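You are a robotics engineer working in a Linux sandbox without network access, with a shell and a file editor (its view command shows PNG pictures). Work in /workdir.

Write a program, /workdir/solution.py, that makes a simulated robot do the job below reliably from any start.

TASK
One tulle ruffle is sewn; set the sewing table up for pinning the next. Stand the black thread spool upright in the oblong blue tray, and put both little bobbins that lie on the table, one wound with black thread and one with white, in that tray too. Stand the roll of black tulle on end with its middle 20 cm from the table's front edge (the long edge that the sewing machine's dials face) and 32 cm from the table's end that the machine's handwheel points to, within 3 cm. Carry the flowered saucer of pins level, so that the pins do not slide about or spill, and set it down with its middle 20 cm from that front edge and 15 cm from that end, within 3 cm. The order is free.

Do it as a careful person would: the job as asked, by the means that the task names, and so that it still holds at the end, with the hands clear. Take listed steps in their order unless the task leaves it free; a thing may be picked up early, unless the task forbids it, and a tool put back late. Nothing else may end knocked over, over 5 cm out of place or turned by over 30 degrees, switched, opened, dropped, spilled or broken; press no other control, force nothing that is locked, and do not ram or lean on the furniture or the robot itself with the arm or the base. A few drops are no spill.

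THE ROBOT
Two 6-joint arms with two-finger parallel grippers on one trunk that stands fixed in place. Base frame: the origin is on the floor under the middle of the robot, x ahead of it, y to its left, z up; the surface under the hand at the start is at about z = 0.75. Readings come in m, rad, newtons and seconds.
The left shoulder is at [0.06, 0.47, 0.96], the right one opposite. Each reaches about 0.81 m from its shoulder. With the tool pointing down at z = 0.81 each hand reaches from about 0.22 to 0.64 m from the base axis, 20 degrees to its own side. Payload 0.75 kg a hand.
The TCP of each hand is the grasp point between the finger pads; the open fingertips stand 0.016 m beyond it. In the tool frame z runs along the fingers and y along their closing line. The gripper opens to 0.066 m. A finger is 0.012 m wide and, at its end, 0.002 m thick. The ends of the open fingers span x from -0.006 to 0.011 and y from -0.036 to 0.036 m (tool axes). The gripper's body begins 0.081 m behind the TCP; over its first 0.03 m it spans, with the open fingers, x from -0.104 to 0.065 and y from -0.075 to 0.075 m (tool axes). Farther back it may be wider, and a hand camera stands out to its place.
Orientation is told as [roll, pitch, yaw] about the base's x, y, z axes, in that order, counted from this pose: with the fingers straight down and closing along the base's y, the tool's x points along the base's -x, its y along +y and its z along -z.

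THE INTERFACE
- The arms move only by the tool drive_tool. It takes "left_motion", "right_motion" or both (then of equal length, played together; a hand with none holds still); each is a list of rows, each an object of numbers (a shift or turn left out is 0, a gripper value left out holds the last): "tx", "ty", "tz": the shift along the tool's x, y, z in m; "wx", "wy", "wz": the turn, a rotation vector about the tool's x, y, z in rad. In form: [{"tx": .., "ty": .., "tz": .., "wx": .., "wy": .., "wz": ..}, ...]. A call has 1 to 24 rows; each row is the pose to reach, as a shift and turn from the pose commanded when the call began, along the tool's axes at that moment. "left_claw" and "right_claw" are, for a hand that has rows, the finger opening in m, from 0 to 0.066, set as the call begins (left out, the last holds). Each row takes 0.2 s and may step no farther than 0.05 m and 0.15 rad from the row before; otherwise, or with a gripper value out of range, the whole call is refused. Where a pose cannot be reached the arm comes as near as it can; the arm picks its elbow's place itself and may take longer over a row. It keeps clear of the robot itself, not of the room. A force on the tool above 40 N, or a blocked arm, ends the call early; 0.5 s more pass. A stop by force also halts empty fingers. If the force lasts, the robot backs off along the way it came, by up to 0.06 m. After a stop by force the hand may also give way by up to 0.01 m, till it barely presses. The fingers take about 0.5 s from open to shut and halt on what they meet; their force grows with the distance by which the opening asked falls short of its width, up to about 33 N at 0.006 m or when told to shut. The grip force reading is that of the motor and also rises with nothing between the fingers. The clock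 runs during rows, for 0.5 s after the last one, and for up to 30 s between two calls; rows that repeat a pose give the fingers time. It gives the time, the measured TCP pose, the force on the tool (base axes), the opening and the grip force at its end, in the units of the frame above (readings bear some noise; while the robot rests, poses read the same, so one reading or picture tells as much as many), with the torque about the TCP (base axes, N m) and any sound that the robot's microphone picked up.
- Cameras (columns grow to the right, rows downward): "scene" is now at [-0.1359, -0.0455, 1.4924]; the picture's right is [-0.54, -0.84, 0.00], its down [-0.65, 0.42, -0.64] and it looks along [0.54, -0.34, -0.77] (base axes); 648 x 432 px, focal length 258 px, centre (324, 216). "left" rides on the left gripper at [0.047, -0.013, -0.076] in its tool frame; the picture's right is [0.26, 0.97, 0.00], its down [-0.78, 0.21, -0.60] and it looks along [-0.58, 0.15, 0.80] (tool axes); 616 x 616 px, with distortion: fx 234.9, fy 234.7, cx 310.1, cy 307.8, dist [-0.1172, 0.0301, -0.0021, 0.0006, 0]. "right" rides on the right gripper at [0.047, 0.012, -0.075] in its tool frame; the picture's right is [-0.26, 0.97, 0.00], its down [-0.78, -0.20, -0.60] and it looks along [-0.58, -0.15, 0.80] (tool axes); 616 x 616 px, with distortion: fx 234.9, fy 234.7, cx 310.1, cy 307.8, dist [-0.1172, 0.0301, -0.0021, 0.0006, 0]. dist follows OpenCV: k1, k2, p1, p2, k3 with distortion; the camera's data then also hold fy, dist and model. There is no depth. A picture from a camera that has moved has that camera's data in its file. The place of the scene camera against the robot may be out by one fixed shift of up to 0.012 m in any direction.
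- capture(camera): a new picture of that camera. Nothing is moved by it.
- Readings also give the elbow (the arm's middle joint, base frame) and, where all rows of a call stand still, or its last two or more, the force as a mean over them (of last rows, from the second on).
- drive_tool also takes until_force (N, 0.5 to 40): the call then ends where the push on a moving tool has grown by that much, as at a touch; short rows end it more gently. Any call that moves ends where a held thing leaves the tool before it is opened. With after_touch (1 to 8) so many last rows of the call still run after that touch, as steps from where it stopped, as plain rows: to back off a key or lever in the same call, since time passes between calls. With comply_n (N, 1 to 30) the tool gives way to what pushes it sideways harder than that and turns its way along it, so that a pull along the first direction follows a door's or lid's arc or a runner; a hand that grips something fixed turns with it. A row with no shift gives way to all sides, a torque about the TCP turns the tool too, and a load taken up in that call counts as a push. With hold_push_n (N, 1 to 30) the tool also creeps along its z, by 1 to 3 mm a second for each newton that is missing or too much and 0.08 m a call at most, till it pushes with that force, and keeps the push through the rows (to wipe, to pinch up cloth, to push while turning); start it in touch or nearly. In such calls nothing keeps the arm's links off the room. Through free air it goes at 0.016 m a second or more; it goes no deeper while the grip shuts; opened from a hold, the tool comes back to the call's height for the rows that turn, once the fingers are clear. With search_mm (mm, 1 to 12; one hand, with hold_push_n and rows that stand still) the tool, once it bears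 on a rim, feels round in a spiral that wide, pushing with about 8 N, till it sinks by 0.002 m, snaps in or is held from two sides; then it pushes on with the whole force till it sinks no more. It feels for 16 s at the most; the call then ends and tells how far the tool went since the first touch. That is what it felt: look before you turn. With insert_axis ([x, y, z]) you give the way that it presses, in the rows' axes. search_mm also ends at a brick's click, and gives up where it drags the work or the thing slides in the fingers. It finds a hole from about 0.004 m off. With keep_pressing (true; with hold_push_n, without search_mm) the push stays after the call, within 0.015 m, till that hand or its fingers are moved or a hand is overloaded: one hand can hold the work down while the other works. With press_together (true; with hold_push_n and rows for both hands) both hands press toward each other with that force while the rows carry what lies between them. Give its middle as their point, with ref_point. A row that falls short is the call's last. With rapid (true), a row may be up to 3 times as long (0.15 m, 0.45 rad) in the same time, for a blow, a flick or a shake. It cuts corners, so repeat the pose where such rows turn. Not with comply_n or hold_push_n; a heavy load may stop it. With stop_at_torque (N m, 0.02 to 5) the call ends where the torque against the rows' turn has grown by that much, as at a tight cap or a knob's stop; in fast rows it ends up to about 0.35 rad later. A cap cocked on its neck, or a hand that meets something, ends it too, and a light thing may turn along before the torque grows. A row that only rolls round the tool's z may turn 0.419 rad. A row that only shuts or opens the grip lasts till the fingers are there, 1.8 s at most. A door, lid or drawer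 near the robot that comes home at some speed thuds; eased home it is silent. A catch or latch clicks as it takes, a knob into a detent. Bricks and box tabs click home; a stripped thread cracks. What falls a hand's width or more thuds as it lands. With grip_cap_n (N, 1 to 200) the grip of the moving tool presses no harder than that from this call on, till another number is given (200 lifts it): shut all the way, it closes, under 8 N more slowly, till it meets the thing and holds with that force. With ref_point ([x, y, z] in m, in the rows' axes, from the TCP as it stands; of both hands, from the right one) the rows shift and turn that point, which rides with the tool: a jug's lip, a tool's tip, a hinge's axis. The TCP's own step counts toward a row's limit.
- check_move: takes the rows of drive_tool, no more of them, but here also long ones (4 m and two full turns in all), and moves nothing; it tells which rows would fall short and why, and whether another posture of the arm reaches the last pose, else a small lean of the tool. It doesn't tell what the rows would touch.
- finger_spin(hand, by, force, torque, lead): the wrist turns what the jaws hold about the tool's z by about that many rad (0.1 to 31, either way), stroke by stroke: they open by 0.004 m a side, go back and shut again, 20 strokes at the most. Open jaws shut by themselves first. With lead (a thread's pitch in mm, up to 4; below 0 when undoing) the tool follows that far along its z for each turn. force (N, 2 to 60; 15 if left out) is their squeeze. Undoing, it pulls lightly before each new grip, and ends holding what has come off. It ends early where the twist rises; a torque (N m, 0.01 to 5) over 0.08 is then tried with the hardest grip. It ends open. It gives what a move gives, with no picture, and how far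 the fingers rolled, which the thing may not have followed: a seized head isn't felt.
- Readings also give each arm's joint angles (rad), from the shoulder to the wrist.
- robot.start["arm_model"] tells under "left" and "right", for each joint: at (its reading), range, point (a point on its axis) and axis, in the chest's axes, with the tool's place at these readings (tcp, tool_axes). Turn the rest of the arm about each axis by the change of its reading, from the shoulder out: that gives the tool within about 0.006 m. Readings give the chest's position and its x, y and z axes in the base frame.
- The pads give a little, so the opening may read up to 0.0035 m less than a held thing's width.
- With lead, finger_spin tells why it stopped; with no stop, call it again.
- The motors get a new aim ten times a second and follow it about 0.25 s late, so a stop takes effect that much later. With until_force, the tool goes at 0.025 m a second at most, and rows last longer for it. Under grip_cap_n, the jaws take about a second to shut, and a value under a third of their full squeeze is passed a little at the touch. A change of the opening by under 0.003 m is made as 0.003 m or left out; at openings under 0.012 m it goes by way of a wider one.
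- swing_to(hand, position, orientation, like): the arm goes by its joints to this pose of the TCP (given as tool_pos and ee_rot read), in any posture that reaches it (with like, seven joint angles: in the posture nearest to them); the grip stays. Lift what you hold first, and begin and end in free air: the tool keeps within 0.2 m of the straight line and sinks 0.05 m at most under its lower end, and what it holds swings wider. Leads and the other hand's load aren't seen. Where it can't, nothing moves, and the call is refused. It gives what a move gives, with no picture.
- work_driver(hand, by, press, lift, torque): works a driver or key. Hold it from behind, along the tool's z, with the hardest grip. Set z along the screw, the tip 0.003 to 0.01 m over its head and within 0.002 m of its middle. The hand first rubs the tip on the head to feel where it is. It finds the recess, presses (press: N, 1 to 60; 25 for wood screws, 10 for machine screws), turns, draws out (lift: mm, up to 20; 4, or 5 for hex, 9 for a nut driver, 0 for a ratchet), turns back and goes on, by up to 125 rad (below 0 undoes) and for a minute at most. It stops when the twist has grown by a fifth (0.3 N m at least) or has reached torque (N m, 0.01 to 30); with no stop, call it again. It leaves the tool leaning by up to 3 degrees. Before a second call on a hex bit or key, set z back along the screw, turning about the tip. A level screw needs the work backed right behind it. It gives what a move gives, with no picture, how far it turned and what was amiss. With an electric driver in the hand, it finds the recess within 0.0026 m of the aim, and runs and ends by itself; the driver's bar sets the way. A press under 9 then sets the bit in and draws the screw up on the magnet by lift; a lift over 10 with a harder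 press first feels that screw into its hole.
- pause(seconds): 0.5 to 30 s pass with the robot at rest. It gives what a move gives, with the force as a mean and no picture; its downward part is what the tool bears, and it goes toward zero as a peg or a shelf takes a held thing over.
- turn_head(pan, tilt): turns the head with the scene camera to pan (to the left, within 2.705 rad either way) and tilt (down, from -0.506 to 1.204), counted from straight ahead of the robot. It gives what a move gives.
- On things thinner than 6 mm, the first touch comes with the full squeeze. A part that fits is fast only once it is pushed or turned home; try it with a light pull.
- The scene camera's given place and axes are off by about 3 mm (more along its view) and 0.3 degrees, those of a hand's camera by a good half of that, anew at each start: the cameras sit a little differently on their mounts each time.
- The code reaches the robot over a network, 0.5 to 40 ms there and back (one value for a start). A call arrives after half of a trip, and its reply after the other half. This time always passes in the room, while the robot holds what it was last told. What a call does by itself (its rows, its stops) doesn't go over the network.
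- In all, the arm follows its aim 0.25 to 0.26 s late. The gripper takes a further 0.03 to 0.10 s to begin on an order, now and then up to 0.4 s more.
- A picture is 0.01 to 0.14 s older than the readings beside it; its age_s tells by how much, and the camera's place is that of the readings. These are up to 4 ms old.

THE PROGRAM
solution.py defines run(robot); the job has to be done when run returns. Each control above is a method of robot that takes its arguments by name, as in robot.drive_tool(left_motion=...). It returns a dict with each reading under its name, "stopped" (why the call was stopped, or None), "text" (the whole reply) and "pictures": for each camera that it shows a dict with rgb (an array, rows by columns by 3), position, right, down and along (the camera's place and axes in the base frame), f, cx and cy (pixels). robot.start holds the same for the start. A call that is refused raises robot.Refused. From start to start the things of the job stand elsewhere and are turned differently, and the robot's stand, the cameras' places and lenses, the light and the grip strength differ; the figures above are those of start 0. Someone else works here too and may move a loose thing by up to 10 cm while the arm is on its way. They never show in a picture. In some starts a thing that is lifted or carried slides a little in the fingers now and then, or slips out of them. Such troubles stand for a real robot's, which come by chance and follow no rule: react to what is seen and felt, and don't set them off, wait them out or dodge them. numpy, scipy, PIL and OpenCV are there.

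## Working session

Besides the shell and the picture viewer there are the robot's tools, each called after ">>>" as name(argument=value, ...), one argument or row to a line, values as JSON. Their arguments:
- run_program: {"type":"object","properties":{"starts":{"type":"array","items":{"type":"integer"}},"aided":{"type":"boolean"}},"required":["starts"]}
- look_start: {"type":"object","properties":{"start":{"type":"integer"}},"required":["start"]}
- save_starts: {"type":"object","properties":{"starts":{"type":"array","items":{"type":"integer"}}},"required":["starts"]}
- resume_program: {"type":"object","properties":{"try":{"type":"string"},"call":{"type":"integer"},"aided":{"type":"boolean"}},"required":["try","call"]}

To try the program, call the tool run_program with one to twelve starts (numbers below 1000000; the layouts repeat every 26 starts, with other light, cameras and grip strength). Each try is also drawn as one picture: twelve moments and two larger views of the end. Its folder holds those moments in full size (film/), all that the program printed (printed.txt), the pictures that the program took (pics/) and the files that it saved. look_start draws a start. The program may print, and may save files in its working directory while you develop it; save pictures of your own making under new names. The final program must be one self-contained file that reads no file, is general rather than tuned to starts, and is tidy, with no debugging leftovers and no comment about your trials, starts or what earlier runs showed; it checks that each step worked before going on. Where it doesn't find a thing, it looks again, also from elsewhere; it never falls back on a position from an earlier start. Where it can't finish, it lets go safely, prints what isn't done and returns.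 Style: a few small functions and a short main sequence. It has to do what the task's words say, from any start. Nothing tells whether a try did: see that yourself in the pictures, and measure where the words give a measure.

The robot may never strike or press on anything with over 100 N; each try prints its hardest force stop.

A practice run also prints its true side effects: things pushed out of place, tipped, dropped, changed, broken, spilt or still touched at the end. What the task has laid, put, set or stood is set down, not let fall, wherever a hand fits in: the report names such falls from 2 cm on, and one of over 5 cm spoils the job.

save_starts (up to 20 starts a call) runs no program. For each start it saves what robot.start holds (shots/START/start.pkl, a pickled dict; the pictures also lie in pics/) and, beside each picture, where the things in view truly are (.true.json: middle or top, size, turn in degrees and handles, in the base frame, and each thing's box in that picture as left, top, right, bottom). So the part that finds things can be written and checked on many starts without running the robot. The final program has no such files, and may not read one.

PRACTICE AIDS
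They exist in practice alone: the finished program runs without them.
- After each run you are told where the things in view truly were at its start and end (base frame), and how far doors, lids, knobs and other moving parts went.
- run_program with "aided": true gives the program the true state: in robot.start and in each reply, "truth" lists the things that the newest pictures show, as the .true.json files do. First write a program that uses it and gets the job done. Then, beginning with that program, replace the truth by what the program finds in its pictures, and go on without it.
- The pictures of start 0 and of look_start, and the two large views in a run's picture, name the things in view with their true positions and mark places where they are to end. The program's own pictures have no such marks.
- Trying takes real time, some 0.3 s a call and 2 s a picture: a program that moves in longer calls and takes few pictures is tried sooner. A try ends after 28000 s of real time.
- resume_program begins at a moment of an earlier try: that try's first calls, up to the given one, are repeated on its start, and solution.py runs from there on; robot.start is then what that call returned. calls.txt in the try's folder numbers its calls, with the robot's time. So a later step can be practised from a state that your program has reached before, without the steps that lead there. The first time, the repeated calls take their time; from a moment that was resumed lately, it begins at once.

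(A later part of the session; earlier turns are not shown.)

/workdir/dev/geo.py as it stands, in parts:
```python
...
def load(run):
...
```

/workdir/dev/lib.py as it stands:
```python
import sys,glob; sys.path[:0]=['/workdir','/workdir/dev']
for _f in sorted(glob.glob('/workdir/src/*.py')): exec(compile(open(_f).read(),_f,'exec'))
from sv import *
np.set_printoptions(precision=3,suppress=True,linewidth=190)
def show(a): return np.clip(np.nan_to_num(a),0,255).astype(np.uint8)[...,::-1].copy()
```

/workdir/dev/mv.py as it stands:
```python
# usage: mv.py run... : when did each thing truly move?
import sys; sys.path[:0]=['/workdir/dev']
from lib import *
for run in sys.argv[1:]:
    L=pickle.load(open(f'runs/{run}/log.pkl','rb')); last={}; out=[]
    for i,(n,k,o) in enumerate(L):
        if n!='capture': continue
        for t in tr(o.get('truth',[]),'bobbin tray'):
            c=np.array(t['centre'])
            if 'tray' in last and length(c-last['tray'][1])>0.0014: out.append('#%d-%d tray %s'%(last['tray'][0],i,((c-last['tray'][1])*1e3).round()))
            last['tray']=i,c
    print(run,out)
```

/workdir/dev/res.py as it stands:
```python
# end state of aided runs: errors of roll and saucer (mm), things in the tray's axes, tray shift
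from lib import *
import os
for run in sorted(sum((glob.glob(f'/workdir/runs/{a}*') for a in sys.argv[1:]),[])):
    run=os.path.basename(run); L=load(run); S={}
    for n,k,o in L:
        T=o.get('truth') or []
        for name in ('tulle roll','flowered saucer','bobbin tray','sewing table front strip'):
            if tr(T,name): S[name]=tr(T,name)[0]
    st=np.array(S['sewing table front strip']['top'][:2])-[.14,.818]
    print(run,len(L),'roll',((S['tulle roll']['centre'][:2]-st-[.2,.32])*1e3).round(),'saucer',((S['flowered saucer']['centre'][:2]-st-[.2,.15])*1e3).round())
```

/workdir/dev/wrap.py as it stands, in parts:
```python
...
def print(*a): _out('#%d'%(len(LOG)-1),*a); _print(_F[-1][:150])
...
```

>>> run_program(
  starts=[169,181,200,189,179,180,182,183,185,186,187,188],
  aided=true,
)

```text
start 169: the program ran to its end; ended at 357 s after 204 calls; force stops 0; side effects: none; picture: runs/036_start169/film.png
truly, at the start (base frame, m): thread spool middle [0.359, 0.196, 0.777], turned -61.0 degrees; bobbin tray top [0.359, 0.075, 0.752], turned 14.0 degrees; wound bobbin middle [0.379, -0.091, 0.756], turned 79.0 degrees; wound bobbin middle [0.243, 0.04, 0.756], turned 129.0 degrees; tulle roll middle [0.531, -0.212, 0.83], turned -15.0 degrees; sewing table front strip top [0.31, 0.398, 0.75], turned -90.0 degrees; flowered saucer middle [0.71, -0.277, 0.764], turned -135.0 degrees; bobbin tray middle [0.359, 0.075, 0.758], turned 14.0 degrees; thread spool middle [0.36, 0.348, 0.777], turned -90.0 degrees; gathered tulle ruffle middle [0.593, 0.07, 0.78], its own corners [[0.547, -0.018, 0.751], [0.554, 0.158, 0.786], [0.554, 0.168, 0.812], [0.546, 0.01, 0.816]], 44% lying open
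truly, at the end (base frame, m): thread spool middle [0.354, 0.074, 0.781], turned -49.0 degrees; bobbin tray top [0.36, 0.073, 0.752], turned 14.0 degrees; wound bobbin middle [0.369, 0.046, 0.76], turned 40.0 degrees; wound bobbin middle [0.355, 0.104, 0.76], turned 57.0 degrees; tulle roll middle [0.371, -0.104, 0.83], turned 0.0 degrees; sewing table front strip top [0.31, 0.398, 0.75], turned -90.0 degrees; flowered saucer middle [0.38, -0.277, 0.764], turned -110.0 degrees; thread spool middle [0.36, 0.348, 0.777], turned -90.0 degrees; sewing pin middle [0.371, -0.269, 0.757], turned 170.0 degrees; sewing pin middle [0.373, -0.262, 0.757], turned 177.0 degrees; sewing pin middle [0.392, -0.26, 0.757], turned -55.0 degrees; sewing pin middle [0.401, -0.266, 0.757], turned 117.0 degrees; sewing machine plug middle [0.5, -0.415, 0.668], turned 0.0 degrees
truly, parts that move: stitch pattern dial turns from 0 (shut) to 180 (open) degrees: 0 at the start, 0 to 0 on the way, 0 at the end; speed slider slides from 22 (shut) to 44 (open) mm: 22 at the start, 22 to 22 on the way, 22 at the end; stitch length dial turns from 0 (shut) to 180 (open) degrees: 60 at the start, 60 to 60 on the way, 60 at the end; starch spray trigger turns from 0 (shut) to 22 (open) degrees: -0 at the start, -0 to -0 on the way, -0 at the end; handwheel turns from 0 (shut) to 360 (open) degrees: -0 at the start, -0 to -0 on the way, -0 at the end; starch spray trigger turns from 0 (shut) to 22 (open) degrees: -0 at the start, -0 to -0 on the way, -0 at the end; starch spray trigger turns from 0 (shut) to 22 (open) degrees: -0 at the start, -0 to -0 on the way, -0 at the end; power switch turns from -14 (shut) to 14 (open) degrees: 14 at the start, 14 to 14 on the way, 14 at the end

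start 181: the program ran to its end; ended at 332 s after 189 calls; force stops 0; side effects: none; picture: runs/036_start181/film.png
truly, at the start (base frame, m): thread spool middle [0.226, 0.082, 0.777], turned -45.0 degrees; bobbin tray top [0.34, 0.04, 0.752], turned -22.0 degrees; wound bobbin middle [0.23, -0.153, 0.756], turned -154.0 degrees; wound bobbin middle [0.203, -0.005, 0.756], turned -19.0 degrees; tulle roll middle [0.49, -0.326, 0.83], turned 131.0 degrees; sewing table front strip top [0.26, 0.298, 0.75], turned -90.0 degrees; flowered saucer middle [0.671, -0.364, 0.764], turned 126.0 degrees; bobbin tray middle [0.34, 0.04, 0.758], turned -22.0 degrees; gathered tulle ruffle middle [0.543, -0.03, 0.78], its own corners [[0.497, -0.118, 0.751], [0.504, 0.058, 0.786], [0.504, 0.068, 0.812], [0.496, -0.09, 0.816]], 44% lying open; thread spool middle [0.31, 0.248, 0.777], turned -90.0 degrees; speed slider middle [0.78, 0.005, 0.959], slid to 0.022 (shut 0.022, open 0.044); reverse lever middle [0.776, 0.061, 0.976], slid to -0.0 (shut 0.0, open 0.012); stitch length dial middle [0.773, -0.131, 0.971], turned to 60.0 degrees (shut 0.0, open 180.0); start stop button middle [0.782, 0.133, 0.973], slid to -0.0 (shut 0.0, open 0.002)
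truly, at the end (base frame, m): thread spool middle [0.33, 0.048, 0.781], turned -11.0 degrees; bobbin tray top [0.339, 0.039, 0.752], turned -22.0 degrees; wound bobbin middle [0.342, 0.019, 0.76], turned 158.0 degrees; wound bobbin middle [0.35, 0.065, 0.76], turned 25.0 degrees; tulle roll middle [0.322, -0.204, 0.83], turned 137.0 degrees; sewing table front strip top [0.26, 0.298, 0.75], turned -90.0 degrees; flowered saucer middle [0.315, -0.377, 0.764], turned 156.0 degrees; sewing pin middle [0.3, -0.378, 0.757], turned 127.0 degrees; sewing machine plug middle [0.45, -0.515, 0.668], turned 0.0 degrees; thread spool middle [0.31, 0.248, 0.777], turned -90.0 degrees
truly, parts that move: speed slider slides from 22 (shut) to 44 (open) mm: 22 at the start, 22 to 22 on the way, 22 at the end; reverse lever slides from 0 (shut) to 12 (open) mm: -0 at the start, -0 to -0 on the way, -0 at the end; stitch length dial turns from 0 (shut) to 180 (open) degrees: 60 at the start, 60 to 60 on the way, 60 at the end; start stop button slides from 0 (shut) to 2 (open) mm: -0 at the start, -0 to -0 on the way, -0 at the end; accessory drawer slides from 0 (shut) to 48 (open) mm: 0 at the start, 0 to 0 on the way, 0 at the end; stitch pattern dial turns from 0 (shut) to 180 (open) degrees: 0 at the start, 0 to 0 on the way, 0 at the end; bobbin cover slides from 0 (shut) to 34 (open) mm: 0 at the start, 0 to 0 on the way, 0 at the end; starch spray trigger turns from 0 (shut) to 22 (open) degrees: -0 at the start, -0 to -0 on the way, -0 at the end

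start 200: the program ran to its end; ended at 323 s after 186 calls; force stops 0; side effects: none; picture: runs/036_start200/film.png
truly, at the start (base frame, m): thread spool middle [0.236, 0.154, 0.777], turned 51.0 degrees; bobbin tray top [0.317, 0.129, 0.752], turned 171.0 degrees; wound bobbin middle [0.237, 0.092, 0.756], turned -37.0 degrees; wound bobbin middle [0.231, -0.02, 0.756], turned 120.0 degrees; tulle roll middle [0.476, -0.264, 0.83], turned 146.0 degrees; sewing table front strip top [0.26, 0.348, 0.75], turned -90.0 degrees; flowered saucer middle [0.667, -0.306, 0.764], turned -133.0 degrees; bobbin tray middle [0.317, 0.129, 0.758], turned 171.0 degrees; gathered tulle ruffle middle [0.543, 0.02, 0.78], its own corners [[0.497, -0.068, 0.751], [0.504, 0.108, 0.786], [0.504, 0.118, 0.812], [0.496, -0.04, 0.816]], 44% lying open; thread spool middle [0.31, 0.298, 0.777], turned -90.0 degrees
truly, at the end (base frame, m): thread spool middle [0.31, 0.126, 0.781], turned 60.0 degrees; bobbin tray top [0.317, 0.129, 0.752], turned 172.0 degrees; wound bobbin middle [0.324, 0.156, 0.76], turned -142.0 degrees; wound bobbin middle [0.312, 0.097, 0.76], turned 13.0 degrees; tulle roll middle [0.322, -0.155, 0.83], turned 158.0 degrees; sewing table front strip top [0.26, 0.348, 0.75], turned -90.0 degrees; flowered saucer middle [0.323, -0.319, 0.764], turned -87.0 degrees; sewing pin middle [0.31, -0.327, 0.757], turned -130.0 degrees; sewing pin middle [0.314, -0.327, 0.757], turned -130.0 degrees; sewing pin middle [0.313, -0.314, 0.757], turned -167.0 degrees; sewing pin middle [0.326, -0.319, 0.757], turned 48.0 degrees; sewing pin middle [0.312, -0.307, 0.757], turned -160.0 degrees; sewing pin middle [0.318, -0.309, 0.757], turned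 16.0 degrees; thread spool middle [0.31, 0.298, 0.777], turned -90.0 degrees; sewing pin middle [0.329, -0.297, 0.757], turned -33.0 degrees; sewing pin middle [0.339, -0.299, 0.757], turned 139.0 degrees
truly, parts that move: accessory drawer slides from 0 (shut) to 48 (open) mm: 0 at the start, 0 to 0 on the way, 0 at the end; reverse lever slides from 0 (shut) to 12 (open) mm: -0 at the start, -0 to -0 on the way, -0 at the end; speed slider slides from 22 (shut) to 44 (open) mm: 22 at the start, 22 to 22 on the way, 22 at the end; stitch length dial turns from 0 (shut) to 180 (open) degrees: 60 at the start, 60 to 60 on the way, 60 at the end; power switch turns from -14 (shut) to 14 (open) degrees: 14 at the start, 14 to 14 on the way, 14 at the end; stitch pattern dial turns from 0 (shut) to 180 (open) degrees: 0 at the start, 0 to 0 on the way, 0 at the end; starch spray trigger turns from 0 (shut) to 22 (open) degrees: -0 at the start, -0 to -0 on the way, -0 at the end; handwheel turns from 0 (shut) to 360 (open) degrees: -0 at the start, -0 to -0 on the way, -0 at the end
#27 Setback: the bobbin is not where it was

start 189: the program ran to its end; ended at 427 s after 253 calls; force stops 0; side effects: none; picture: runs/036_start189/film.png
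truly, at the start (base frame, m): thread spool middle [0.404, 0.234, 0.777], turned 5.0 degrees; bobbin tray top [0.37, 0.068, 0.752], turned -90.0 degrees; wound bobbin middle [0.406, 0.129, 0.756], turned -26.0 degrees; wound bobbin middle [0.227, -0.028, 0.756], turned -133.0 degrees; tulle roll middle [0.531, -0.308, 0.83], turned -94.0 degrees; sewing table front strip top [0.31, 0.348, 0.75], turned -90.0 degrees; flowered saucer middle [0.709, -0.284, 0.764], turned -106.0 degrees; bobbin tray middle [0.37, 0.068, 0.758], turned -90.0 degrees; thread spool middle [0.36, 0.298, 0.777], turned -90.0 degrees; gathered tulle ruffle middle [0.593, 0.02, 0.78], its own corners [[0.547, -0.068, 0.751], [0.554, 0.108, 0.786], [0.554, 0.118, 0.812], [0.546, -0.04, 0.816]], 44% lying open
truly, at the end (base frame, m): thread spool middle [0.365, 0.091, 0.781], turned -23.0 degrees; bobbin tray top [0.365, 0.081, 0.752], turned -90.0 degrees; wound bobbin middle [0.334, 0.077, 0.76], turned 78.0 degrees; wound bobbin middle [0.397, 0.074, 0.76], turned -120.0 degrees; tulle roll middle [0.369, -0.158, 0.83], turned -71.0 degrees; sewing table front strip top [0.31, 0.348, 0.75], turned -90.0 degrees; flowered saucer middle [0.374, -0.312, 0.764], turned -58.0 degrees; thread spool middle [0.36, 0.298, 0.777], turned -90.0 degrees; sewing pin middle [0.368, -0.29, 0.757], turned -5.0 degrees; sewing pin middle [0.379, -0.287, 0.757], turned 168.0 degrees; sewing machine plug middle [0.5, -0.465, 0.668], turned 0.0 degrees
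truly, parts that move: accessory drawer slides from 0 (shut) to 48 (open) mm: 0 at the start, 0 to 0 on the way, 0 at the end; reverse lever slides from 0 (shut) to 12 (open) mm: -0 at the start, -0 to -0 on the way, -0 at the end; speed slider slides from 22 (shut) to 44 (open) mm: 22 at the start, 22 to 22 on the way, 22 at the end; start stop button slides from 0 (shut) to 2 (open) mm: -0 at the start, -0 to -0 on the way, -0 at the end; stitch pattern dial turns from 0 (shut) to 180 (open) degrees: 0 at the start, 0 to 0 on the way, 0 at the end; bobbin cover slides from 0 (shut) to 34 (open) mm: 0 at the start, 0 to 0 on the way, 0 at the end; starch spray trigger turns from 0 (shut) to 22 (open) degrees: -0 at the start, -0 to -0 on the way, -0 at the end; stitch length dial turns from 0 (shut) to 180 (open) degrees: 60 at the start, 60 to 60 on the way, 60 at the end
#61 Setback: the bobbin is not where it was

start 179: the program ran to its end; ended at 344 s after 192 calls; force stops 0; side effects: none; picture: runs/036_start179/film.png
truly, at the start (base frame, m): thread spool middle [0.433, 0.193, 0.777], turned 14.0 degrees; bobbin tray top [0.36, 0.036, 0.752], turned 90.0 degrees; wound bobbin middle [0.353, -0.195, 0.756], turned 108.0 degrees; wound bobbin middle [0.375, -0.038, 0.756], turned -171.0 degrees; tulle roll middle [0.526, -0.355, 0.83], turned 116.0 degrees; sewing table front strip top [0.31, 0.298, 0.75], turned -90.0 degrees; flowered saucer middle [0.727, -0.341, 0.764], turned -168.0 degrees; bobbin tray middle [0.36, 0.036, 0.758], turned 90.0 degrees; gathered tulle ruffle middle [0.593, -0.03, 0.78], its own corners [[0.547, -0.118, 0.751], [0.554, 0.058, 0.786], [0.554, 0.068, 0.812], [0.546, -0.09, 0.816]], 44%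 lying open; thread spool middle [0.36, 0.248, 0.777], turned -90.0 degrees
truly, at the end (base frame, m): thread spool middle [0.352, 0.05, 0.781], turned -23.0 degrees; bobbin tray top [0.358, 0.035, 0.752], turned 90.0 degrees; wound bobbin middle [0.372, 0.03, 0.76], turned 157.0 degrees; wound bobbin middle [0.33, 0.034, 0.76], turned -149.0 degrees; tulle roll middle [0.373, -0.197, 0.83], turned 134.0 degrees; sewing table front strip top [0.31, 0.298, 0.75], turned -90.0 degrees; flowered saucer middle [0.365, -0.375, 0.764], turned -134.0 degrees; thread spool middle [0.36, 0.248, 0.777], turned -90.0 degrees
truly, parts that move: accessory drawer slides from 0 (shut) to 48 (open) mm: 0 at the start, 0 to 0 on the way, 0 at the end; start stop button slides from 0 (shut) to 2 (open) mm: -0 at the start, -0 to -0 on the way, -0 at the end; bobbin cover slides from 0 (shut) to 34 (open) mm: 0 at the start, 0 to 0 on the way, 0 at the end; starch spray trigger turns from 0 (shut) to 22 (open) degrees: -0 at the start, -0 to -0 on the way, -0 at the end; stitch length dial turns from 0 (shut) to 180 (open) degrees: 60 at the start, 60 to 60 on the way, 60 at the end; stitch pattern dial turns from 0 (shut) to 180 (open) degrees: 0 at the start, 0 to 0 on the way, 0 at the end; handwheel turns from 0 (shut) to 360 (open) degrees: -0 at the start, -0 to -0 on the way, -0 at the end; power switch turns from -14 (shut) to 14 (open) degrees: 14 at the start, 14 to 14 on the way, 14 at the end

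start 180: the program ran to its end; ended at 325 s after 194 calls; force stops 0; side effects: none; picture: runs/036_start180/film.png
truly, at the start (base frame, m): thread spool middle [0.39, 0.138, 0.777], turned 118.0 degrees; bobbin tray top [0.289, 0.027, 0.752], turned 145.0 degrees; wound bobbin middle [0.355, -0.145, 0.756], turned 159.0 degrees; wound bobbin middle [0.268, -0.144, 0.756], turned 27.0 degrees; tulle roll middle [0.553, -0.303, 0.83], turned -126.0 degrees; sewing table front strip top [0.31, 0.298, 0.75], turned -90.0 degrees; flowered saucer middle [0.734, -0.347, 0.764], turned 170.0 degrees; bobbin tray middle [0.289, 0.027, 0.758], turned 145.0 degrees; thread spool middle [0.36, 0.248, 0.777], turned -90.0 degrees; gathered tulle ruffle middle [0.593, -0.029, 0.78], its own corners [[0.547, -0.117, 0.751], [0.554, 0.058, 0.786], [0.554, 0.068, 0.812], [0.546, -0.09, 0.816]], 44% lying open
truly, at the end (base frame, m): thread spool middle [0.281, 0.033, 0.781], turned 78.0 degrees; bobbin tray top [0.289, 0.027, 0.752], turned 146.0 degrees; wound bobbin middle [0.27, 0.003, 0.76], turned 166.0 degrees; wound bobbin middle [0.305, 0.052, 0.76], turned 26.0 degrees; tulle roll middle [0.383, -0.198, 0.83], turned -98.0 degrees; sewing table front strip top [0.31, 0.298, 0.75], turned -90.0 degrees; flowered saucer middle [0.378, -0.369, 0.764], turned -160.0 degrees; thread spool middle [0.36, 0.248, 0.777], turned -90.0 degrees
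truly, parts that move: accessory drawer slides from 0 (shut) to 48 (open) mm: 0 at the start, 0 to 0 on the way, 0 at the end; stitch length dial turns from 0 (shut) to 180 (open) degrees: 60 at the start, 60 to 60 on the way, 60 at the end; stitch pattern dial turns from 0 (shut) to 180 (open) degrees: 0 at the start, 0 to 0 on the way, 0 at the end; starch spray trigger turns from 0 (shut) to 22 (open) degrees: -0 at the start, -0 to -0 on the way, -0 at the end; handwheel turns from 0 (shut) to 360 (open) degrees: -0 at the start, -0 to -0 on the way, -0 at the end; starch spray trigger turns from 0 (shut) to 22 (open) degrees: -0 at the start, -0 to -0 on the way, -0 at the end; power switch turns from -14 (shut) to 14 (open) degrees: 14 at the start, 14 to 14 on the way, 14 at the end; starch spray trigger turns from 0 (shut) to 22 (open) degrees: -0 at the start, -0 to -0 on the way, -0 at the end
#52 Setback: the bobbin is not where it was

start 182: the program ran to its end; ended at 317 s after 183 calls; force stops 0; side effects: none; picture: runs/036_start182/film.png
truly, at the start (base frame, m): thread spool middle [0.33, 0.141, 0.777], turned -8.0 degrees; bobbin tray top [0.439, -0.02, 0.752], turned 34.0 degrees; wound bobbin middle [0.418, -0.25, 0.756], turned -112.0 degrees; wound bobbin middle [0.253, -0.046, 0.756], turned -179.0 degrees; tulle roll middle [0.615, -0.394, 0.83], turned -14.0 degrees; sewing table front strip top [0.36, 0.248, 0.75], turned -90.0 degrees; flowered saucer middle [0.759, -0.386, 0.764], turned -89.0 degrees; bobbin tray middle [0.439, -0.02, 0.758], turned 34.0 degrees; thread spool middle [0.41, 0.198, 0.777], turned -90.0 degrees; gathered tulle ruffle middle [0.643, -0.08, 0.78], its own corners [[0.597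, -0.168, 0.751], [0.604, 0.008, 0.786], [0.604, 0.018, 0.812], [0.596, -0.14, 0.816]], 44% lying open
truly, at the end (base frame, m): thread spool middle [0.449, -0.016, 0.781], turned -43.0 degrees; bobbin tray top [0.439, -0.02, 0.752], turned 34.0 degrees; wound bobbin middle [0.452, -0.04, 0.76], turned -49.0 degrees; wound bobbin middle [0.423, 0.0, 0.76], turned -128.0 degrees; tulle roll middle [0.428, -0.254, 0.83], turned -1.0 degrees; sewing table front strip top [0.36, 0.248, 0.75], turned -90.0 degrees; flowered saucer middle [0.427, -0.422, 0.764], turned -54.0 degrees
truly, parts that move: stitch pattern dial turns from 0 (shut) to 180 (open) degrees: 0 at the start, 0 to 0 on the way, 0 at the end; accessory drawer slides from 0 (shut) to 48 (open) mm: 0 at the start, 0 to 0 on the way, 0 at the end; speed slider slides from 22 (shut) to 44 (open) mm: 22 at the start, 22 to 22 on the way, 22 at the end; reverse lever slides from 0 (shut) to 12 (open) mm: -0 at the start, -0 to -0 on the way, -0 at the end; stitch length dial turns from 0 (shut) to 180 (open) degrees: 60 at the start, 60 to 60 on the way, 60 at the end; starch spray trigger turns from 0 (shut) to 22 (open) degrees: -0 at the start, -0 to -0 on the way, -0 at the end; handwheel turns from 0 (shut) to 360 (open) degrees: -0 at the start, -0 to -0 on the way, -0 at the end; starch spray trigger turns from 0 (shut) to 22 (open) degrees: -0 at the start, -0 to -0 on the way, -0 at the end

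start 183: the program ran to its end; ended at 317 s after 186 calls; force stops 0; side effects: none; picture: runs/036_start183/film.png
truly, at the start (base frame, m): thread spool middle [0.461, 0.172, 0.777], turned -129.0 degrees; bobbin tray top [0.286, 0.046, 0.752], turned 16.0 degrees; wound bobbin middle [0.406, 0.116, 0.756], turned 42.0 degrees; wound bobbin middle [0.425, 0.04, 0.756], turned -63.0 degrees; tulle roll middle [0.585, -0.299, 0.83], turned -173.0 degrees; sewing table front strip top [0.36, 0.348, 0.75], turned -90.0 degrees; flowered saucer middle [0.75, -0.312, 0.764], turned -27.0 degrees; bobbin tray middle [0.286, 0.046, 0.758], turned 16.0 degrees; thread spool middle [0.41, 0.298, 0.777], turned -90.0 degrees
truly, at the end (base frame, m): thread spool middle [0.283, 0.034, 0.781], turned -152.0 degrees; bobbin tray top [0.289, 0.045, 0.752], turned 16.0 degrees; wound bobbin middle [0.28, 0.072, 0.76], turned -36.0 degrees; wound bobbin middle [0.299, 0.016, 0.76], turned -99.0 degrees; tulle roll middle [0.42, -0.154, 0.83], turned -152.0 degrees; sewing table front strip top [0.36, 0.348, 0.75], turned -90.0 degrees; flowered saucer middle [0.427, -0.319, 0.764], turned 0.0 degrees; thread spool middle [0.41, 0.298, 0.777], turned -90.0 degrees
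truly, parts that move: accessory drawer slides from 0 (shut) to 48 (open) mm: 0 at the start, 0 to 0 on the way, 0 at the end; reverse lever slides from 0 (shut) to 12 (open) mm: -0 at the start, -0 to -0 on the way, -0 at the end; start stop button slides from 0 (shut) to 2 (open) mm: -0 at the start, -0 to -0 on the way, -0 at the end; starch spray trigger turns from 0 (shut) to 22 (open) degrees: -0 at the start, -0 to -0 on the way, -0 at the end; stitch length dial turns from 0 (shut) to 180 (open) degrees: 60 at the start, 60 to 60 on the way, 60 at the end; power switch turns from -14 (shut) to 14 (open) degrees: 14 at the start, 14 to 14 on the way, 14 at the end; stitch pattern dial turns from 0 (shut) to 180 (open) degrees: 0 at the start, 0 to 0 on the way, 0 at the end; handwheel turns from 0 (shut) to 360 (open) degrees: -0 at the start, -0 to -0 on the way, -0 at the end

start 185: the program ran to its end; ended at 351 s after 198 calls; force stops 0; side effects: none; picture: runs/036_start185/film.png
truly, at the start (base frame, m): thread spool middle [0.434, 0.188, 0.777], turned 101.0 degrees; bobbin tray top [0.286, 0.224, 0.752], turned -159.0 degrees; wound bobbin middle [0.26, 0.023, 0.756], turned 123.0 degrees; wound bobbin middle [0.372, -0.044, 0.756], turned 61.0 degrees; tulle roll middle [0.531, -0.204, 0.83], turned 143.0 degrees; sewing table front strip top [0.31, 0.398, 0.75], turned -90.0 degrees; flowered saucer middle [0.707, -0.242, 0.764], turned 125.0 degrees; bobbin tray middle [0.286, 0.224, 0.758], turned -159.0 degrees; thread spool middle [0.36, 0.348, 0.777], turned -90.0 degrees; gathered tulle ruffle middle [0.593, 0.071, 0.78], its own corners [[0.547, -0.017, 0.751], [0.554, 0.158, 0.786], [0.554, 0.168, 0.812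], [0.546, 0.01, 0.816]], 44% lying open
truly, at the end (base frame, m): thread spool middle [0.277, 0.21, 0.781], turned 72.0 degrees; bobbin tray top [0.287, 0.219, 0.752], turned -159.0 degrees; wound bobbin middle [0.296, 0.187, 0.76], turned 49.0 degrees; wound bobbin middle [0.289, 0.243, 0.76], turned 87.0 degrees; tulle roll middle [0.364, -0.096, 0.83], turned 163.0 degrees; sewing table front strip top [0.31, 0.398, 0.75], turned -90.0 degrees; flowered saucer middle [0.364, -0.275, 0.764], turned 147.0 degrees; thread spool middle [0.36, 0.348, 0.777], turned -90.0 degrees; sewing pin middle [0.348, -0.282, 0.757], turned -73.0 degrees; sewing pin middle [0.339, -0.274, 0.757], turned -87.0 degrees; sewing pin middle [0.355, -0.277, 0.757], turned 111.0 degrees; sewing pin middle [0.349, -0.274, 0.757], turned 117.0 degrees; sewing pin middle [0.356, -0.262, 0.757], turned -82.0 degrees; sewing pin middle [0.365, -0.262, 0.757], turned 104.0 degrees; bobbin tray middle [0.287, 0.219, 0.758], turned -159.0 degrees; sewing machine plug middle [0.5, -0.415, 0.668], turned 0.0 degrees
truly, parts that move: accessory drawer slides from 0 (shut) to 48 (open) mm: 0 at the start, 0 to 0 on the way, 0 at the end; reverse lever slides from 0 (shut) to 12 (open) mm: -0 at the start, -0 to -0 on the way, -0 at the end; start stop button slides from 0 (shut) to 2 (open) mm: -0 at the start, -0 to -0 on the way, -0 at the end; bobbin cover slides from 0 (shut) to 34 (open) mm: 0 at the start, 0 to 0 on the way, 0 at the end; stitch pattern dial turns from 0 (shut) to 180 (open) degrees: 0 at the start, 0 to 0 on the way, 0 at the end; stitch length dial turns from 0 (shut) to 180 (open) degrees: 60 at the start, 60 to 60 on the way, 60 at the end; starch spray trigger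 turns from 0 (shut) to 22 (open) degrees: -0 at the start, -0 to -0 on the way, -0 at the end; handwheel turns from 0 (shut) to 360 (open) degrees: -0 at the start, -0 to -0 on the way, -0 at the end

start 186: the program ran to its end; ended at 349 s after 203 calls; force stops 0; side effects: none; picture: runs/036_start186/film.png
truly, at the start (base frame, m): thread spool middle [0.313, 0.188, 0.777], turned 22.0 degrees; bobbin tray top [0.284, 0.045, 0.752], turned -10.0 degrees; wound bobbin middle [0.419, -0.204, 0.756], turned 2.0 degrees; wound bobbin middle [0.369, 0.03, 0.756], turned 177.0 degrees; tulle roll middle [0.609, -0.298, 0.83], turned -76.0 degrees; sewing table front strip top [0.31, 0.298, 0.75], turned -90.0 degrees; flowered saucer middle [0.752, -0.289, 0.764], turned -93.0 degrees; bobbin tray middle [0.284, 0.045, 0.758], turned -10.0 degrees; thread spool middle [0.36, 0.248, 0.777], turned -90.0 degrees; gathered tulle ruffle middle [0.593, -0.03, 0.78], its own corners [[0.547, -0.118, 0.751], [0.554, 0.058, 0.786], [0.554, 0.068, 0.812], [0.546, -0.09, 0.816]], 44% lying open
truly, at the end (base frame, m): thread spool middle [0.299, 0.046, 0.781], turned 18.0 degrees; bobbin tray top [0.286, 0.047, 0.752], turned -10.0 degrees; wound bobbin middle [0.278, 0.021, 0.76], turned 42.0 degrees; wound bobbin middle [0.289, 0.079, 0.76], turned 66.0 degrees; tulle roll middle [0.379, -0.198, 0.83], turned -60.0 degrees; sewing table front strip top [0.31, 0.298, 0.75], turned -90.0 degrees; flowered saucer middle [0.379, -0.378, 0.764], turned -65.0 degrees; thread spool middle [0.36, 0.248, 0.777], turned -90.0 degrees
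truly, parts that move: accessory drawer slides from 0 (shut) to 48 (open) mm: 0 at the start, 0 to 0 on the way, 0 at the end; reverse lever slides from 0 (shut) to 12 (open) mm: -0 at the start, -0 to -0 on the way, -0 at the end; start stop button slides from 0 (shut) to 2 (open) mm: -0 at the start, -0 to -0 on the way, -0 at the end; bobbin cover slides from 0 (shut) to 34 (open) mm: 0 at the start, 0 to 0 on the way, 0 at the end; speed slider slides from 22 (shut) to 44 (open) mm: 22 at the start, 22 to 22 on the way, 22 at the end; stitch pattern dial turns from 0 (shut) to 180 (open) degrees: 0 at the start, 0 to 0 on the way, 0 at the end; stitch length dial turns from 0 (shut) to 180 (open) degrees: 60 at the start, 60 to 60 on the way, 60 at the end; starch spray trigger turns from 0 (shut) to 22 (open) degrees: -0 at the start, -0 to -0 on the way, -0 at the end
#28 Setback: the bobbin is not where it was

start 187: the program ran to its end; ended at 294 s after 168 calls; force stops 0; side effects: none; picture: runs/036_start187/film.png
truly, at the start (base frame, m): thread spool middle [0.435, 0.217, 0.777], turned -161.0 degrees; bobbin tray top [0.322, 0.211, 0.752], turned 7.0 degrees; wound bobbin middle [0.26, 0.057, 0.756], turned -80.0 degrees; wound bobbin middle [0.277, 0.014, 0.756], turned 127.0 degrees; tulle roll middle [0.54, -0.24, 0.83], turned -90.0 degrees; sewing table front strip top [0.31, 0.398, 0.75], turned -90.0 degrees; flowered saucer middle [0.7, -0.288, 0.764], turned -34.0 degrees; bobbin tray middle [0.322, 0.211, 0.758], turned 7.0 degrees; thread spool middle [0.36, 0.348, 0.777], turned -90.0 degrees; gathered tulle ruffle middle [0.593, 0.07, 0.78], its own corners [[0.547, -0.018, 0.751], [0.554, 0.158, 0.786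], [0.554, 0.168, 0.812], [0.546, 0.01, 0.816]], 44% lying open
truly, at the end (base frame, m): thread spool middle [0.337, 0.211, 0.781], turned -161.0 degrees; bobbin tray top [0.324, 0.213, 0.752], turned 7.0 degrees; wound bobbin middle [0.322, 0.239, 0.76], turned -149.0 degrees; wound bobbin middle [0.326, 0.183, 0.76], turned 71.0 degrees; tulle roll middle [0.362, -0.097, 0.83], turned -64.0 degrees; sewing table front strip top [0.31, 0.398, 0.75], turned -90.0 degrees; flowered saucer middle [0.363, -0.266, 0.764], turned -6.0 degrees; thread spool middle [0.36, 0.348, 0.777], turned -90.0 degrees; sewing pin middle [0.349, -0.275, 0.757], turned -79.0 degrees; sewing pin middle [0.357, -0.275, 0.757], turned -86.0 degrees; sewing pin middle [0.369, -0.28, 0.757], turned -48.0 degrees; sewing pin middle [0.369, -0.276, 0.757], turned -48.0 degrees; sewing pin middle [0.352, -0.27, 0.757], turned 97.0 degrees; sewing pin middle [0.377, -0.275, 0.757], turned 126.0 degrees; sewing pin middle [0.342, -0.258, 0.757], turned 47.0 degrees; sewing pin middle [0.363, -0.263, 0.757], turned 130.0 degrees
truly, parts that move: accessory drawer slides from 0 (shut) to 48 (open) mm: 0 at the start, 0 to 0 on the way, 0 at the end; reverse lever slides from 0 (shut) to 12 (open) mm: -0 at the start, -0 to -0 on the way, -0 at the end; start stop button slides from 0 (shut) to 2 (open) mm: -0 at the start, -0 to -0 on the way, -0 at the end; bobbin cover slides from 0 (shut) to 34 (open) mm: 0 at the start, 0 to 0 on the way, 0 at the end; stitch length dial turns from 0 (shut) to 180 (open) degrees: 60 at the start, 60 to 60 on the way, 60 at the end; starch spray trigger turns from 0 (shut) to 22 (open) degrees: -0 at the start, -0 to -0 on the way, -0 at the end; power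 switch turns from -14 (shut) to 14 (open) degrees: 14 at the start, 14 to 14 on the way, 14 at the end; stitch pattern dial turns from 0 (shut) to 180 (open) degrees: 0 at the start, 0 to 0 on the way, 0 at the end

start 188: the program ran to its end; ended at 349 s after 199 calls; force stops 0; side effects: none; picture: runs/036_start188/film.png
truly, at the start (base frame, m): thread spool middle [0.478, 0.181, 0.777], turned -2.0 degrees; bobbin tray top [0.432, -0.001, 0.752], turned -21.0 degrees; wound bobbin middle [0.414, -0.216, 0.756], turned -104.0 degrees; wound bobbin middle [0.247, -0.093, 0.756], turned -47.0 degrees; tulle roll middle [0.571, -0.396, 0.83], turned -102.0 degrees; sewing table front strip top [0.36, 0.248, 0.75], turned -90.0 degrees; flowered saucer middle [0.748, -0.348, 0.764], turned -104.0 degrees; bobbin tray middle [0.432, -0.001, 0.758], turned -21.0 degrees; thread spool middle [0.41, 0.198, 0.777], turned -90.0 degrees; gathered tulle ruffle middle [0.643, -0.08, 0.78], its own corners [[0.597, -0.168, 0.751], [0.604, 0.008, 0.786], [0.604, 0.018, 0.812], [0.596, -0.14, 0.816]], 44% lying open
truly, at the end (base frame, m): thread spool middle [0.429, 0.002, 0.781], turned -29.0 degrees; bobbin tray top [0.432, -0.001, 0.752], turned -21.0 degrees; wound bobbin middle [0.447, 0.028, 0.76], turned -89.0 degrees; wound bobbin middle [0.423, -0.028, 0.76], turned -24.0 degrees; tulle roll middle [0.421, -0.251, 0.83], turned -80.0 degrees; sewing table front strip top [0.36, 0.248, 0.75], turned -90.0 degrees; flowered saucer middle [0.422, -0.418, 0.764], turned -73.0 degrees
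truly, parts that move: accessory drawer slides from 0 (shut) to 48 (open) mm: 0 at the start, 0 to 0 on the way, 0 at the end; start stop button slides from 0 (shut) to 2 (open) mm: -0 at the start, -0 to -0 on the way, -0 at the end; stitch length dial turns from 0 (shut) to 180 (open) degrees: 60 at the start, 60 to 60 on the way, 60 at the end; starch spray trigger turns from 0 (shut) to 22 (open) degrees: -0 at the start, -0 to -0 on the way, -0 at the end; stitch pattern dial turns from 0 (shut) to 180 (open) degrees: 0 at the start, 0 to 0 on the way, 0 at the end; handwheel turns from 0 (shut) to 360 (open) degrees: -0 at the start, -0 to -0 on the way, -0 at the end; power switch turns from -14 (shut) to 14 (open) degrees: 14 at the start, 14 to 14 on the way, 14 at the end; starch spray trigger turns from 0 (shut) to 22 (open) degrees: -0 at the start, -0 to -0 on the way, -0 at the end
#26 Setback: the bobbin is not where it was
```

```bash
cd /workdir; (cd dev; python3 res.py 036); python3 dev/mv.py 036_start189 036_start185 035_start174 035_start155 035_start172; cut -c1-200 runs/036_start189/trace.txt | grep -v follow_saucer | grep -v watch_saucer | head -100
```

```text
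036_start169 205 roll [ 1. -4.] saucer [10. -7.]
036_start179 193 roll [3. 3.] saucer [-5. -5.]
036_start180 195 roll [13.  2.] saucer [8. 1.]
036_start181 190 roll [ 2. -4.] saucer [-5. -7.]
036_start182 184 roll [ 8. -4.] saucer [ 7. -2.]
036_start183 187 roll [ 0. -4.] saucer [7. 1.]
036_start185 199 roll [-6.  4.] saucer [-6. -5.]
036_start186 204 roll [9. 2.] saucer [ 9. -8.]
036_start187 169 roll [-8.  3.] saucer [-7.  4.]
036_start188 200 roll [ 1. -1.] saucer [2. 2.]
036_start189 254 roll [-1. -8.] saucer [4. 8.]
036_start200 187 roll [ 2. -5.] saucer [3. 1.]
036_start189 ['#41-47 tray [-3.  6.  0.]', '#83-89 tray [-2.  7.  0.]']
036_start185 ['#94-100 tray [ 1. -3.  0.]']
035_start174 ['#58-64 tray [ 3. -3.  0.]', '#64-70 tray [2. 1. 0.]', '#85-92 tray [ 3. -3.  0.]', '#92-98 tray [5. 1. 0.]']
035_start155 ['#92-98 tray [-6.  9.  0.]']
035_start172 ['#33-41 tray [ 1. -1.  0.]', '#41-47 tray [-4.  8.  0.]']
#3-4 survey roll [ 538 -316  910]e[ 7 -8  0] saucer [ 717 -291  778]e[ 8 -7  0] tray [377  65 750]
#3-8 find_corner [ 174 -482  750] 0.0 e[  4 -12   0]
#10 look l tcp[310 219 949] tray None | b[393 137 764]e[-13   8   2] sK[395 238 809]e[-9  4  4] sY[355 301 811]e[-5  3  6] sY[433 -34 798]e[  29 -268   -6] | in 
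#12 look l tcp[300  63 949] tray [365  75 750]e[-5  7  0] | b[221 -15 769]e[-6 13  7] b[397 129 773]e[-9  0 11] sY[370 313 799]e[10 15 -5] | in 
#15 look r tcp[ 300 -162  952] tray None | b[225 -59 766]e[ -2 -31   4] | in 
#19 look l tcp[378  66 877] tray [367  75 750]e[-3  7  0] | b[404 132 768]e[-2  3  6] sK[407 234 811]e[3 0 6] | in 
#20-19 plan_transfer bobbin left h-92 l0 c1.1 tot3.5 end[337  76 766]
#23 look l tcp[402 126 836] tray [366  75 750]e[-4  7  0] | b[403 137 767]e[-3  8  5] | in 
#25 look l tcp[405 133 791] tray [369  79 750]e[-1 11  0] | b[405 137 760]e[-1  8 -2] | in 
#27 look l tcp[405 132 769] tray None | b[406 136 761]e[ 0  7 -1] | in 
#20-28 pick_up w0.0189 top[4 0 5] tcp[404 133 767] sag1
#30-29 put_stance h8 c3.2 pos[342  77 771]
#34 look l tcp[343  77 796] tray [370  71 750]e[0 3 0] |  | in 
#35-34 measure_load w0.0189 top[ 4 -2  7] e[ 1  6 -1]T4
#36-40 lower off[ 0 -1 -3]
#42-41 measure_load w0.0185 top[ 4 -2  4] e[ 1  6 -1]T2
#47 look l tcp[386  64 882] tray [364  83 750]e[-3  9  0] | sK[407 234 810]e[3 0 6] | in b[  5 -31  20]
#48-47 plan_transfer bobbin left h23 l-16 c3.2 tot9.3 end[382  79 766]
#48-47 plan_transfer bobbin right h20 l-16 c0.9 tot2.5 end[300 -40 762]
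#48-47 plan_transfer bobbin left h-41 l8 c1.9 tot4.3 end[394  82 766]
#51 look l tcp[247 -46 831] tray None | b[230 -27 778]e[ 3  1 16] | in 
#54 look l tcp[244 -23 792] tray None | b[229 -23 749]e[  2   5 -13] | in 
#56 look l tcp[241 -18 790] tray None | b[230 -23 762]e[3 5 0] | in 
#58 look l tcp[236 -20 769] tray None |  | in 
#61 look l tcp[281  -1 861] tray None | b[227 -21 766]e[0 7 4] | in 
#61 Setback: the bobbin is not where it was
#63 look l tcp[383  78 882] tray [362  82 750]e[-5  8  0] | sK[406 235 806]e[2 1 2] | in b[  4 -30  16]
#64-63 plan_transfer bobbin left h-11 l-8 c3.3 tot7.2 end[392  81 766]
#64-63 plan_transfer bobbin right h-14 l-16 c1.1 tot2.4 end[300   0 762]
#64-63 plan_transfer bobbin left h-27 l8 c0.3 tot2.7 end[392  81 766]
#67 look l tcp[243 -22 834] tray None | b[227 -21 763]e[0 7 1] | in 
#69 look l tcp[236 -24 791] tray None | b[229 -22 760]e[ 2  6 -2] | in 
#71 look l tcp[234 -22 769] tray None | b[229 -22 761]e[ 2  6 -1] | in 
#64-72 pick_up w0.0196 top[3 0 4] tcp[233 -22 766] sag3
#74-73 put_stance h-4 c4.5 pos[396  81 770]
#77 look l tcp[394  82 793] tray [367  79 750]e[0 5 0] |  | in b[  3 -32  18]
#78-77 measure_load w0.0196 top[3 0 4] e[1 6 0]
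#79-82 lower off[ 2 -2 -1]
#84-83 measure_load w0.0192 top[ 3 -2  3] e[0 4 0]
#89 look l tcp[386  72 880] tray [361  89 750]e[-4  8  0] | sK[407 235 808]e[3 1 4] | in b[  6 -30  18] b[ 8 32 18]
#90-89 plan_transfer spool left h-10 l0 c0.0 tot1.6 end[364  95 809]
#92 look l tcp[412 232 877] tray None | sK[400 237 806]e[-4  3  2] sY[359 301 808]e[-1  3  3] | in 
#94 look l tcp[405 236 836] tray None | sY[361 302 805]e[1 4 1] sK[401 237 804]e[-3  3 -1] | in 
#96 look l tcp[406 236 790] tray None | sK[404 237 804]e[0 3 0] | in 
#90-97 pick_up w0.0255 top[  2   0 -16] tcp[406 236 789] sag2
#99-98 put_stance h-40 c1.4 pos[366  94 793]
#102 look l tcp[366  94 817] tray [364  87 750]e[-1  6  0] |  | in b[  4 -32  16]
#103-102 measure_load w0.0255 top[  2  -2 -16] e[ 1  5 -1]T1
#104-107 lower off[-1  2  0]
#109-108 measure_load w0.0255 top[  2  -2 -16] e[ 0  5 -1]T1
#114 look l tcp[383  81 880] tray [361  88 750]e[-4  7  0] |  | in b[ 7 32 18] b[  5 -30  19] s[-9  3 60]
#115-118 survey roll [ 538 -316  910]e[ 7 -8  0] saucer [ 718 -290  778]e[ 9 -6  0] tray [361  88 750]
#119-118 plan_transfer roll right h6 l8 c0.2 tot0.5 end[ 374 -162  910]
#122-121 find_roll [ 525 -315  909]e[-6 -7 -1] 0.97
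#124-123 find_roll [ 525 -312  910]e[-6 -4  0] 0.75
#119-125 pick_up w0.0248 top[  0  30 -11] tcp[ 530 -341  900] sag-2
#127-126 put_stance h22 c0.2 pos[ 374 -185  899]
#129-128 follow_core [ 359 -159  930]e[  2 -12  -1]T4 0.56
#129-128 measure_load w0.0248 top[  4  30 -12] e[  2 -12  -1]T4
#129-133 lower off[1 0 1]
#136-135 follow_core [ 358 -152  910]e[ 0 -9  0]T1 0.47
#138-137 follow_core [ 357 -153  909]e[ -1 -10  -1]T1 0.61
#139-141 survey roll [ 362 -148  910]e[ 4 -6  0] saucer [ 717 -292  778]e[ 8 -8  0] tray [361  88 750]
#142-141 plan_transfer roll right h47 l0 c0.0 tot0.0 end[ 374 -162  910]
#145-144 find_roll [ 361 -155  912]e[  3 -13   2] 0.97
#147-146 find_roll [ 360 -153  909]e[  2 -11  -1] 0.72
#149-148 find_roll [ 360 -153  911]e[  2 -11   1] 0.75
#142-150 pick_up w0.0248 top[  3  30 -10] tcp[ 383 -170  900] sag-1
#152-151 put_stance h44 c0.0 pos[ 395 -186  900]
#154-153 follow_core [ 371 -166  930]e[ 3 -9  0]T1 0.64
#154-153 measure_load w0.0248 top[  3  30 -11] e[ 3 -9  0]T1
#154-157 lower off[2 0 1]
#160-159 follow_core [ 370 -167  911]e[ 1 -9  1] 0.69
#162-161 follow_core [ 370 -168  910]e[  1 -10   0] 0.75
#163-165 survey roll [ 374 -164  910]e[ 5 -6  0] saucer [ 717 -292  778]e[ 8 -8  0] tray [361  88 750]
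#166-166 survey roll [ 374 -164  910]e[ 5 -6  0] saucer [ 717 -292  778]e[ 8 -8  0] tray [361  88 750]
#167-166 saucer_headings [45. 75.]
#171-170 find_saucer [ 693 -263  777]e[-16  21  -1] n[-1.5  1.3] 1.00
#173-172 find_saucer [ 696 -259  781]e[-13  25   3] n[-1.9  1.2] 0.96
#179-178 saucer_headings [45. 75.]
#202-202 survey roll [ 374 -164  910]e[ 5 -6  0] saucer [ 373 -314  778]e[ 4 -8  0] tray [361  88 750]
#203-202 saucer_headings [60. 75.]
#207-206 find_saucer [ 354 -288  785]e[-15  18   7] n[-2.  -1.2] 1.00
#209-208 find_saucer [ 357 -286  779]e[-12  20   1] n[-2.4 -1.1] 0.93
#215-214 saucer_headings [60. 75.]
#246-246 survey roll [ 374 -164  910]e[ 5 -6  0] saucer [ 379 -319  778]e[ 5 -7  0] tray [361  88 750]
#249 look l tcp[378  81 879] tray [361  88 750]e[-4  7  0] |  | in b[ 7 32 17] b[  4 -30  19] s[-9  3 60]
#250-252 survey roll [ 374 -164  910]e[ 5 -6  0] saucer [ 379 -319  778]e[ 5 -7  0] tray [361  88 750]
#253-253 survey roll [ 374 -164  910]e[ 5 -6  0] saucer [ 379 -319  778]e[ 5 -7  0] tray [361  88 750]
```

```bash
cd /workdir; cat > dev/t44.py <<'EOF'
# pins in the saucer's frame: first sight vs last sight; worst saucer tilt
import pickle,glob,sys,numpy as np
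for f in sorted(glob.glob('/workdir/runs/%s_start*/log.pkl'%sys.argv[1])):
    L=pickle.load(open(f,'rb')); S=[]; tilt=0
    for i,(n,k,o) in enumerate(L):
        T=o.get('truth',[])
        if n!='capture': continue
        s=[t for t in T if t['name']=='flowered saucer' and 'centre' in t]; P=[t['centre'] for t in T if t['name']=='sewing pin' and 'centre' in t]
        if s: tilt=max(tilt,s[0].get('tilt',0))
        if s and P and not s[0].get('tilt',0)>1:
            key=[x for x in s[0] if 'turn' in x or 'yaw' in x][0]
            a=np.radians(s[0][key]); R=np.array([[np.cos(a),-np.sin(a)],[np.sin(a),np.cos(a)]])
            S.append((i,np.array(s[0]['centre'][:2]),(np.array(P)[:,:2]-s[0]['centre'][:2])@R))
    if not S: print(f,'none'); continue
    first=np.concatenate([p for i,c,p in S if np.linalg.norm(c-S[0][1])<0.004]); last=[p for i,c,p in S if np.linalg.norm(c-S[-1][1])<0.004]
    last=np.concatenate(last[-2:])
    d=np.linalg.norm(last[:,None]-first[None],axis=2).min(1)
    print(f.split('/')[-2],'views',len(S),'moved %.2f'%np.linalg.norm(S[0][1]-S[-1][1]),'n',len(first),len(last),'max shift mm',np.round(np.sort(d)[-3:]*1e3,1),'tilt',tilt)
EOF
python3 dev/t44.py 035; python3 dev/t44.py 036
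```

```text
035_start155 views 12 moved 0.36 n 20 18 max shift mm [1.  1.2 1.2] tilt 3
035_start158 views 9 moved 0.42 n 20 18 max shift mm [1.  9.9 9.9] tilt 4
035_start169 views 12 moved 0.33 n 29 16 max shift mm [1.  1.1 1.1] tilt 5
035_start170 views 12 moved 0.33 n 36 16 max shift mm [0.9 1.  1. ] tilt 5
035_start171 views 10 moved 0.37 n 54 18 max shift mm [0.5 0.6 0.6] tilt 6
035_start172 views 13 moved 0.43 n 22 16 max shift mm [ 1.  10.5 10.5] tilt 4
035_start173 views 14 moved 0.37 n 38 16 max shift mm [1.4 1.9 1.9] tilt 3
035_start174 views 11 moved 0.34 n 29 18 max shift mm [0.8 1.1 1.1] tilt 6
035_start175 views 19 moved 0.41 n 32 18 max shift mm [ 9.9 10.9 10.9] tilt 5
035_start176 views 8 moved 0.34 n 20 16 max shift mm [1.2 1.8 1.8] tilt 3
035_start177 views 11 moved 0.43 n 27 18 max shift mm [0.7 0.9 0.9] tilt 4
035_start178 views 15 moved 0.35 n 36 16 max shift mm [0.9 6.3 6.3] tilt 5
036_start169 views 11 moved 0.33 n 29 16 max shift mm [0.8 1.1 1.1] tilt 5
036_start179 views 14 moved 0.36 n 31 18 max shift mm [5.5 8.8 8.8] tilt 2
036_start180 views 14 moved 0.36 n 44 18 max shift mm [0.7 0.9 0.9] tilt 5
036_start181 views 15 moved 0.36 n 43 18 max shift mm [1.  1.7 1.7] tilt 3
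036_start182 views 9 moved 0.33 n 27 18 max shift mm [1.1 1.2 6.5] tilt 3
036_start183 views 14 moved 0.32 n 45 18 max shift mm [0.8 1.  1. ] tilt 6
036_start185 views 13 moved 0.34 n 31 16 max shift mm [0.7 0.8 0.8] tilt 4
036_start186 views 11 moved 0.38 n 27 18 max shift mm [1.1 1.2 1.2] tilt 5
036_start187 views 11 moved 0.34 n 23 16 max shift mm [0.8 1.  1. ] tilt 6
036_start188 views 10 moved 0.33 n 27 18 max shift mm [0.8 0.8 1.4] tilt 4
036_start189 views 18 moved 0.34 n 33 16 max shift mm [ 6.4 10.3 10.3] tilt 4
036_start200 views 13 moved 0.34 n 42 18 max shift mm [0.7 0.9 0.9] tilt 5
```

```bash
cd /workdir; cat > dev/t45.py <<'EOF'
import pickle,glob,sys,numpy as np
np.set_printoptions(linewidth=200,suppress=True)
for run in sys.argv[1:]:
    L=pickle.load(open('/workdir/runs/%s/log.pkl'%run,'rb')); pins=[]
    for i,(n,k,o) in enumerate(L):
        T=o.get('truth',[])
        if n!='capture': continue
        s=[t for t in T if t['name']=='flowered saucer' and 'centre' in t]; P=[t for t in T if t['name']=='sewing pin' and 'centre' in t]
        if s and P:
            key=[x for x in s[0] if 'turn' in x or 'yaw' in x][0]
            a=np.radians(s[0][key]); R=np.array([[np.cos(a),-np.sin(a)],[np.sin(a),np.cos(a)]])
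            for t in P:
                p=(np.array(t['centre'][:2])-s[0]['centre'][:2])@R*1e3; ang=(t[key]-s[0][key])%360
                for q in pins:
                    if np.linalg.norm(q[0]-p)<2.5 and abs((q[1]-ang+180)%360-180)<8: q[2].append(i); break
                else: pins.append([p,ang,[i]])
    print(run)
    for p,a,I in pins: print('  ',p.round(0),round(a),'seen',len(I),I[0],'..',I[-1])
EOF
python3 dev/t45.py 035_start158 036_start179 036_start189
```

```text
035_start158
   [ -6. -10.] 281 seen 17 156 .. 196
   [-22.   7.] 53 seen 1 156 .. 156
   [  7. -13.] 317 seen 16 158 .. 196
   [14. -7.] 132 seen 16 158 .. 196
   [ 7. -9.] 317 seen 16 158 .. 196
   [13.  7.] 330 seen 16 158 .. 196
   [6. 6.] 323 seen 16 158 .. 196
   [-13. -11.] 287 seen 16 158 .. 196
   [10. 14.] 140 seen 2 158 .. 160
   [-11.  -4.] 103 seen 1 158 .. 158
   [0. 3.] 136 seen 15 160 .. 196
   [21. 12.] 126 seen 14 164 .. 196
036_start179
   [22. 12.] 127 seen 17 143 .. 177
   [15. -7.] 132 seen 17 143 .. 177
   [  7. -10.] 317 seen 17 143 .. 177
   [  7. -13.] 317 seen 17 143 .. 177
   [10. 14.] 140 seen 16 145 .. 177
   [14.  6.] 330 seen 16 145 .. 177
   [6. 6.] 323 seen 16 145 .. 177
   [-0.  3.] 136 seen 16 145 .. 177
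   [-10.  -5.] 103 seen 2 145 .. 147
   [-20.  16.] 225 seen 14 151 .. 177
   [25. 14.] 121 seen 4 185 .. 192
   [17. 20.] 128 seen 4 185 .. 192
   [15. 12.] 339 seen 4 185 .. 192
   [18. -5.] 124 seen 4 185 .. 192
   [ 8. 10.] 331 seen 4 185 .. 192
   [11. -7.] 325 seen 4 185 .. 192
   [11. -4.] 326 seen 3 185 .. 192
   [4. 7.] 132 seen 3 185 .. 192
   [ 2. -8.] 291 seen 3 185 .. 192
036_start189
   [15. -8.] 132 seen 30 170 .. 253
   [  7. -14.] 317 seen 29 170 .. 253
   [ -5. -10.] 281 seen 31 170 .. 253
   [-12. -11.] 287 seen 23 170 .. 253
   [-10.  -5.] 103 seen 7 170 .. 214
   [-22.   6.] 53 seen 7 170 .. 249
   [-18.  17.] 225 seen 4 170 .. 249
   [ 7. -9.] 317 seen 29 174 .. 253
   [7. 6.] 323 seen 27 176 .. 253
   [0. 2.] 135 seen 22 176 .. 238
   [11. 13.] 140 seen 9 178 .. 214
   [13.  6.] 330 seen 24 182 .. 253
   [22. 11.] 126 seen 22 182 .. 253
```

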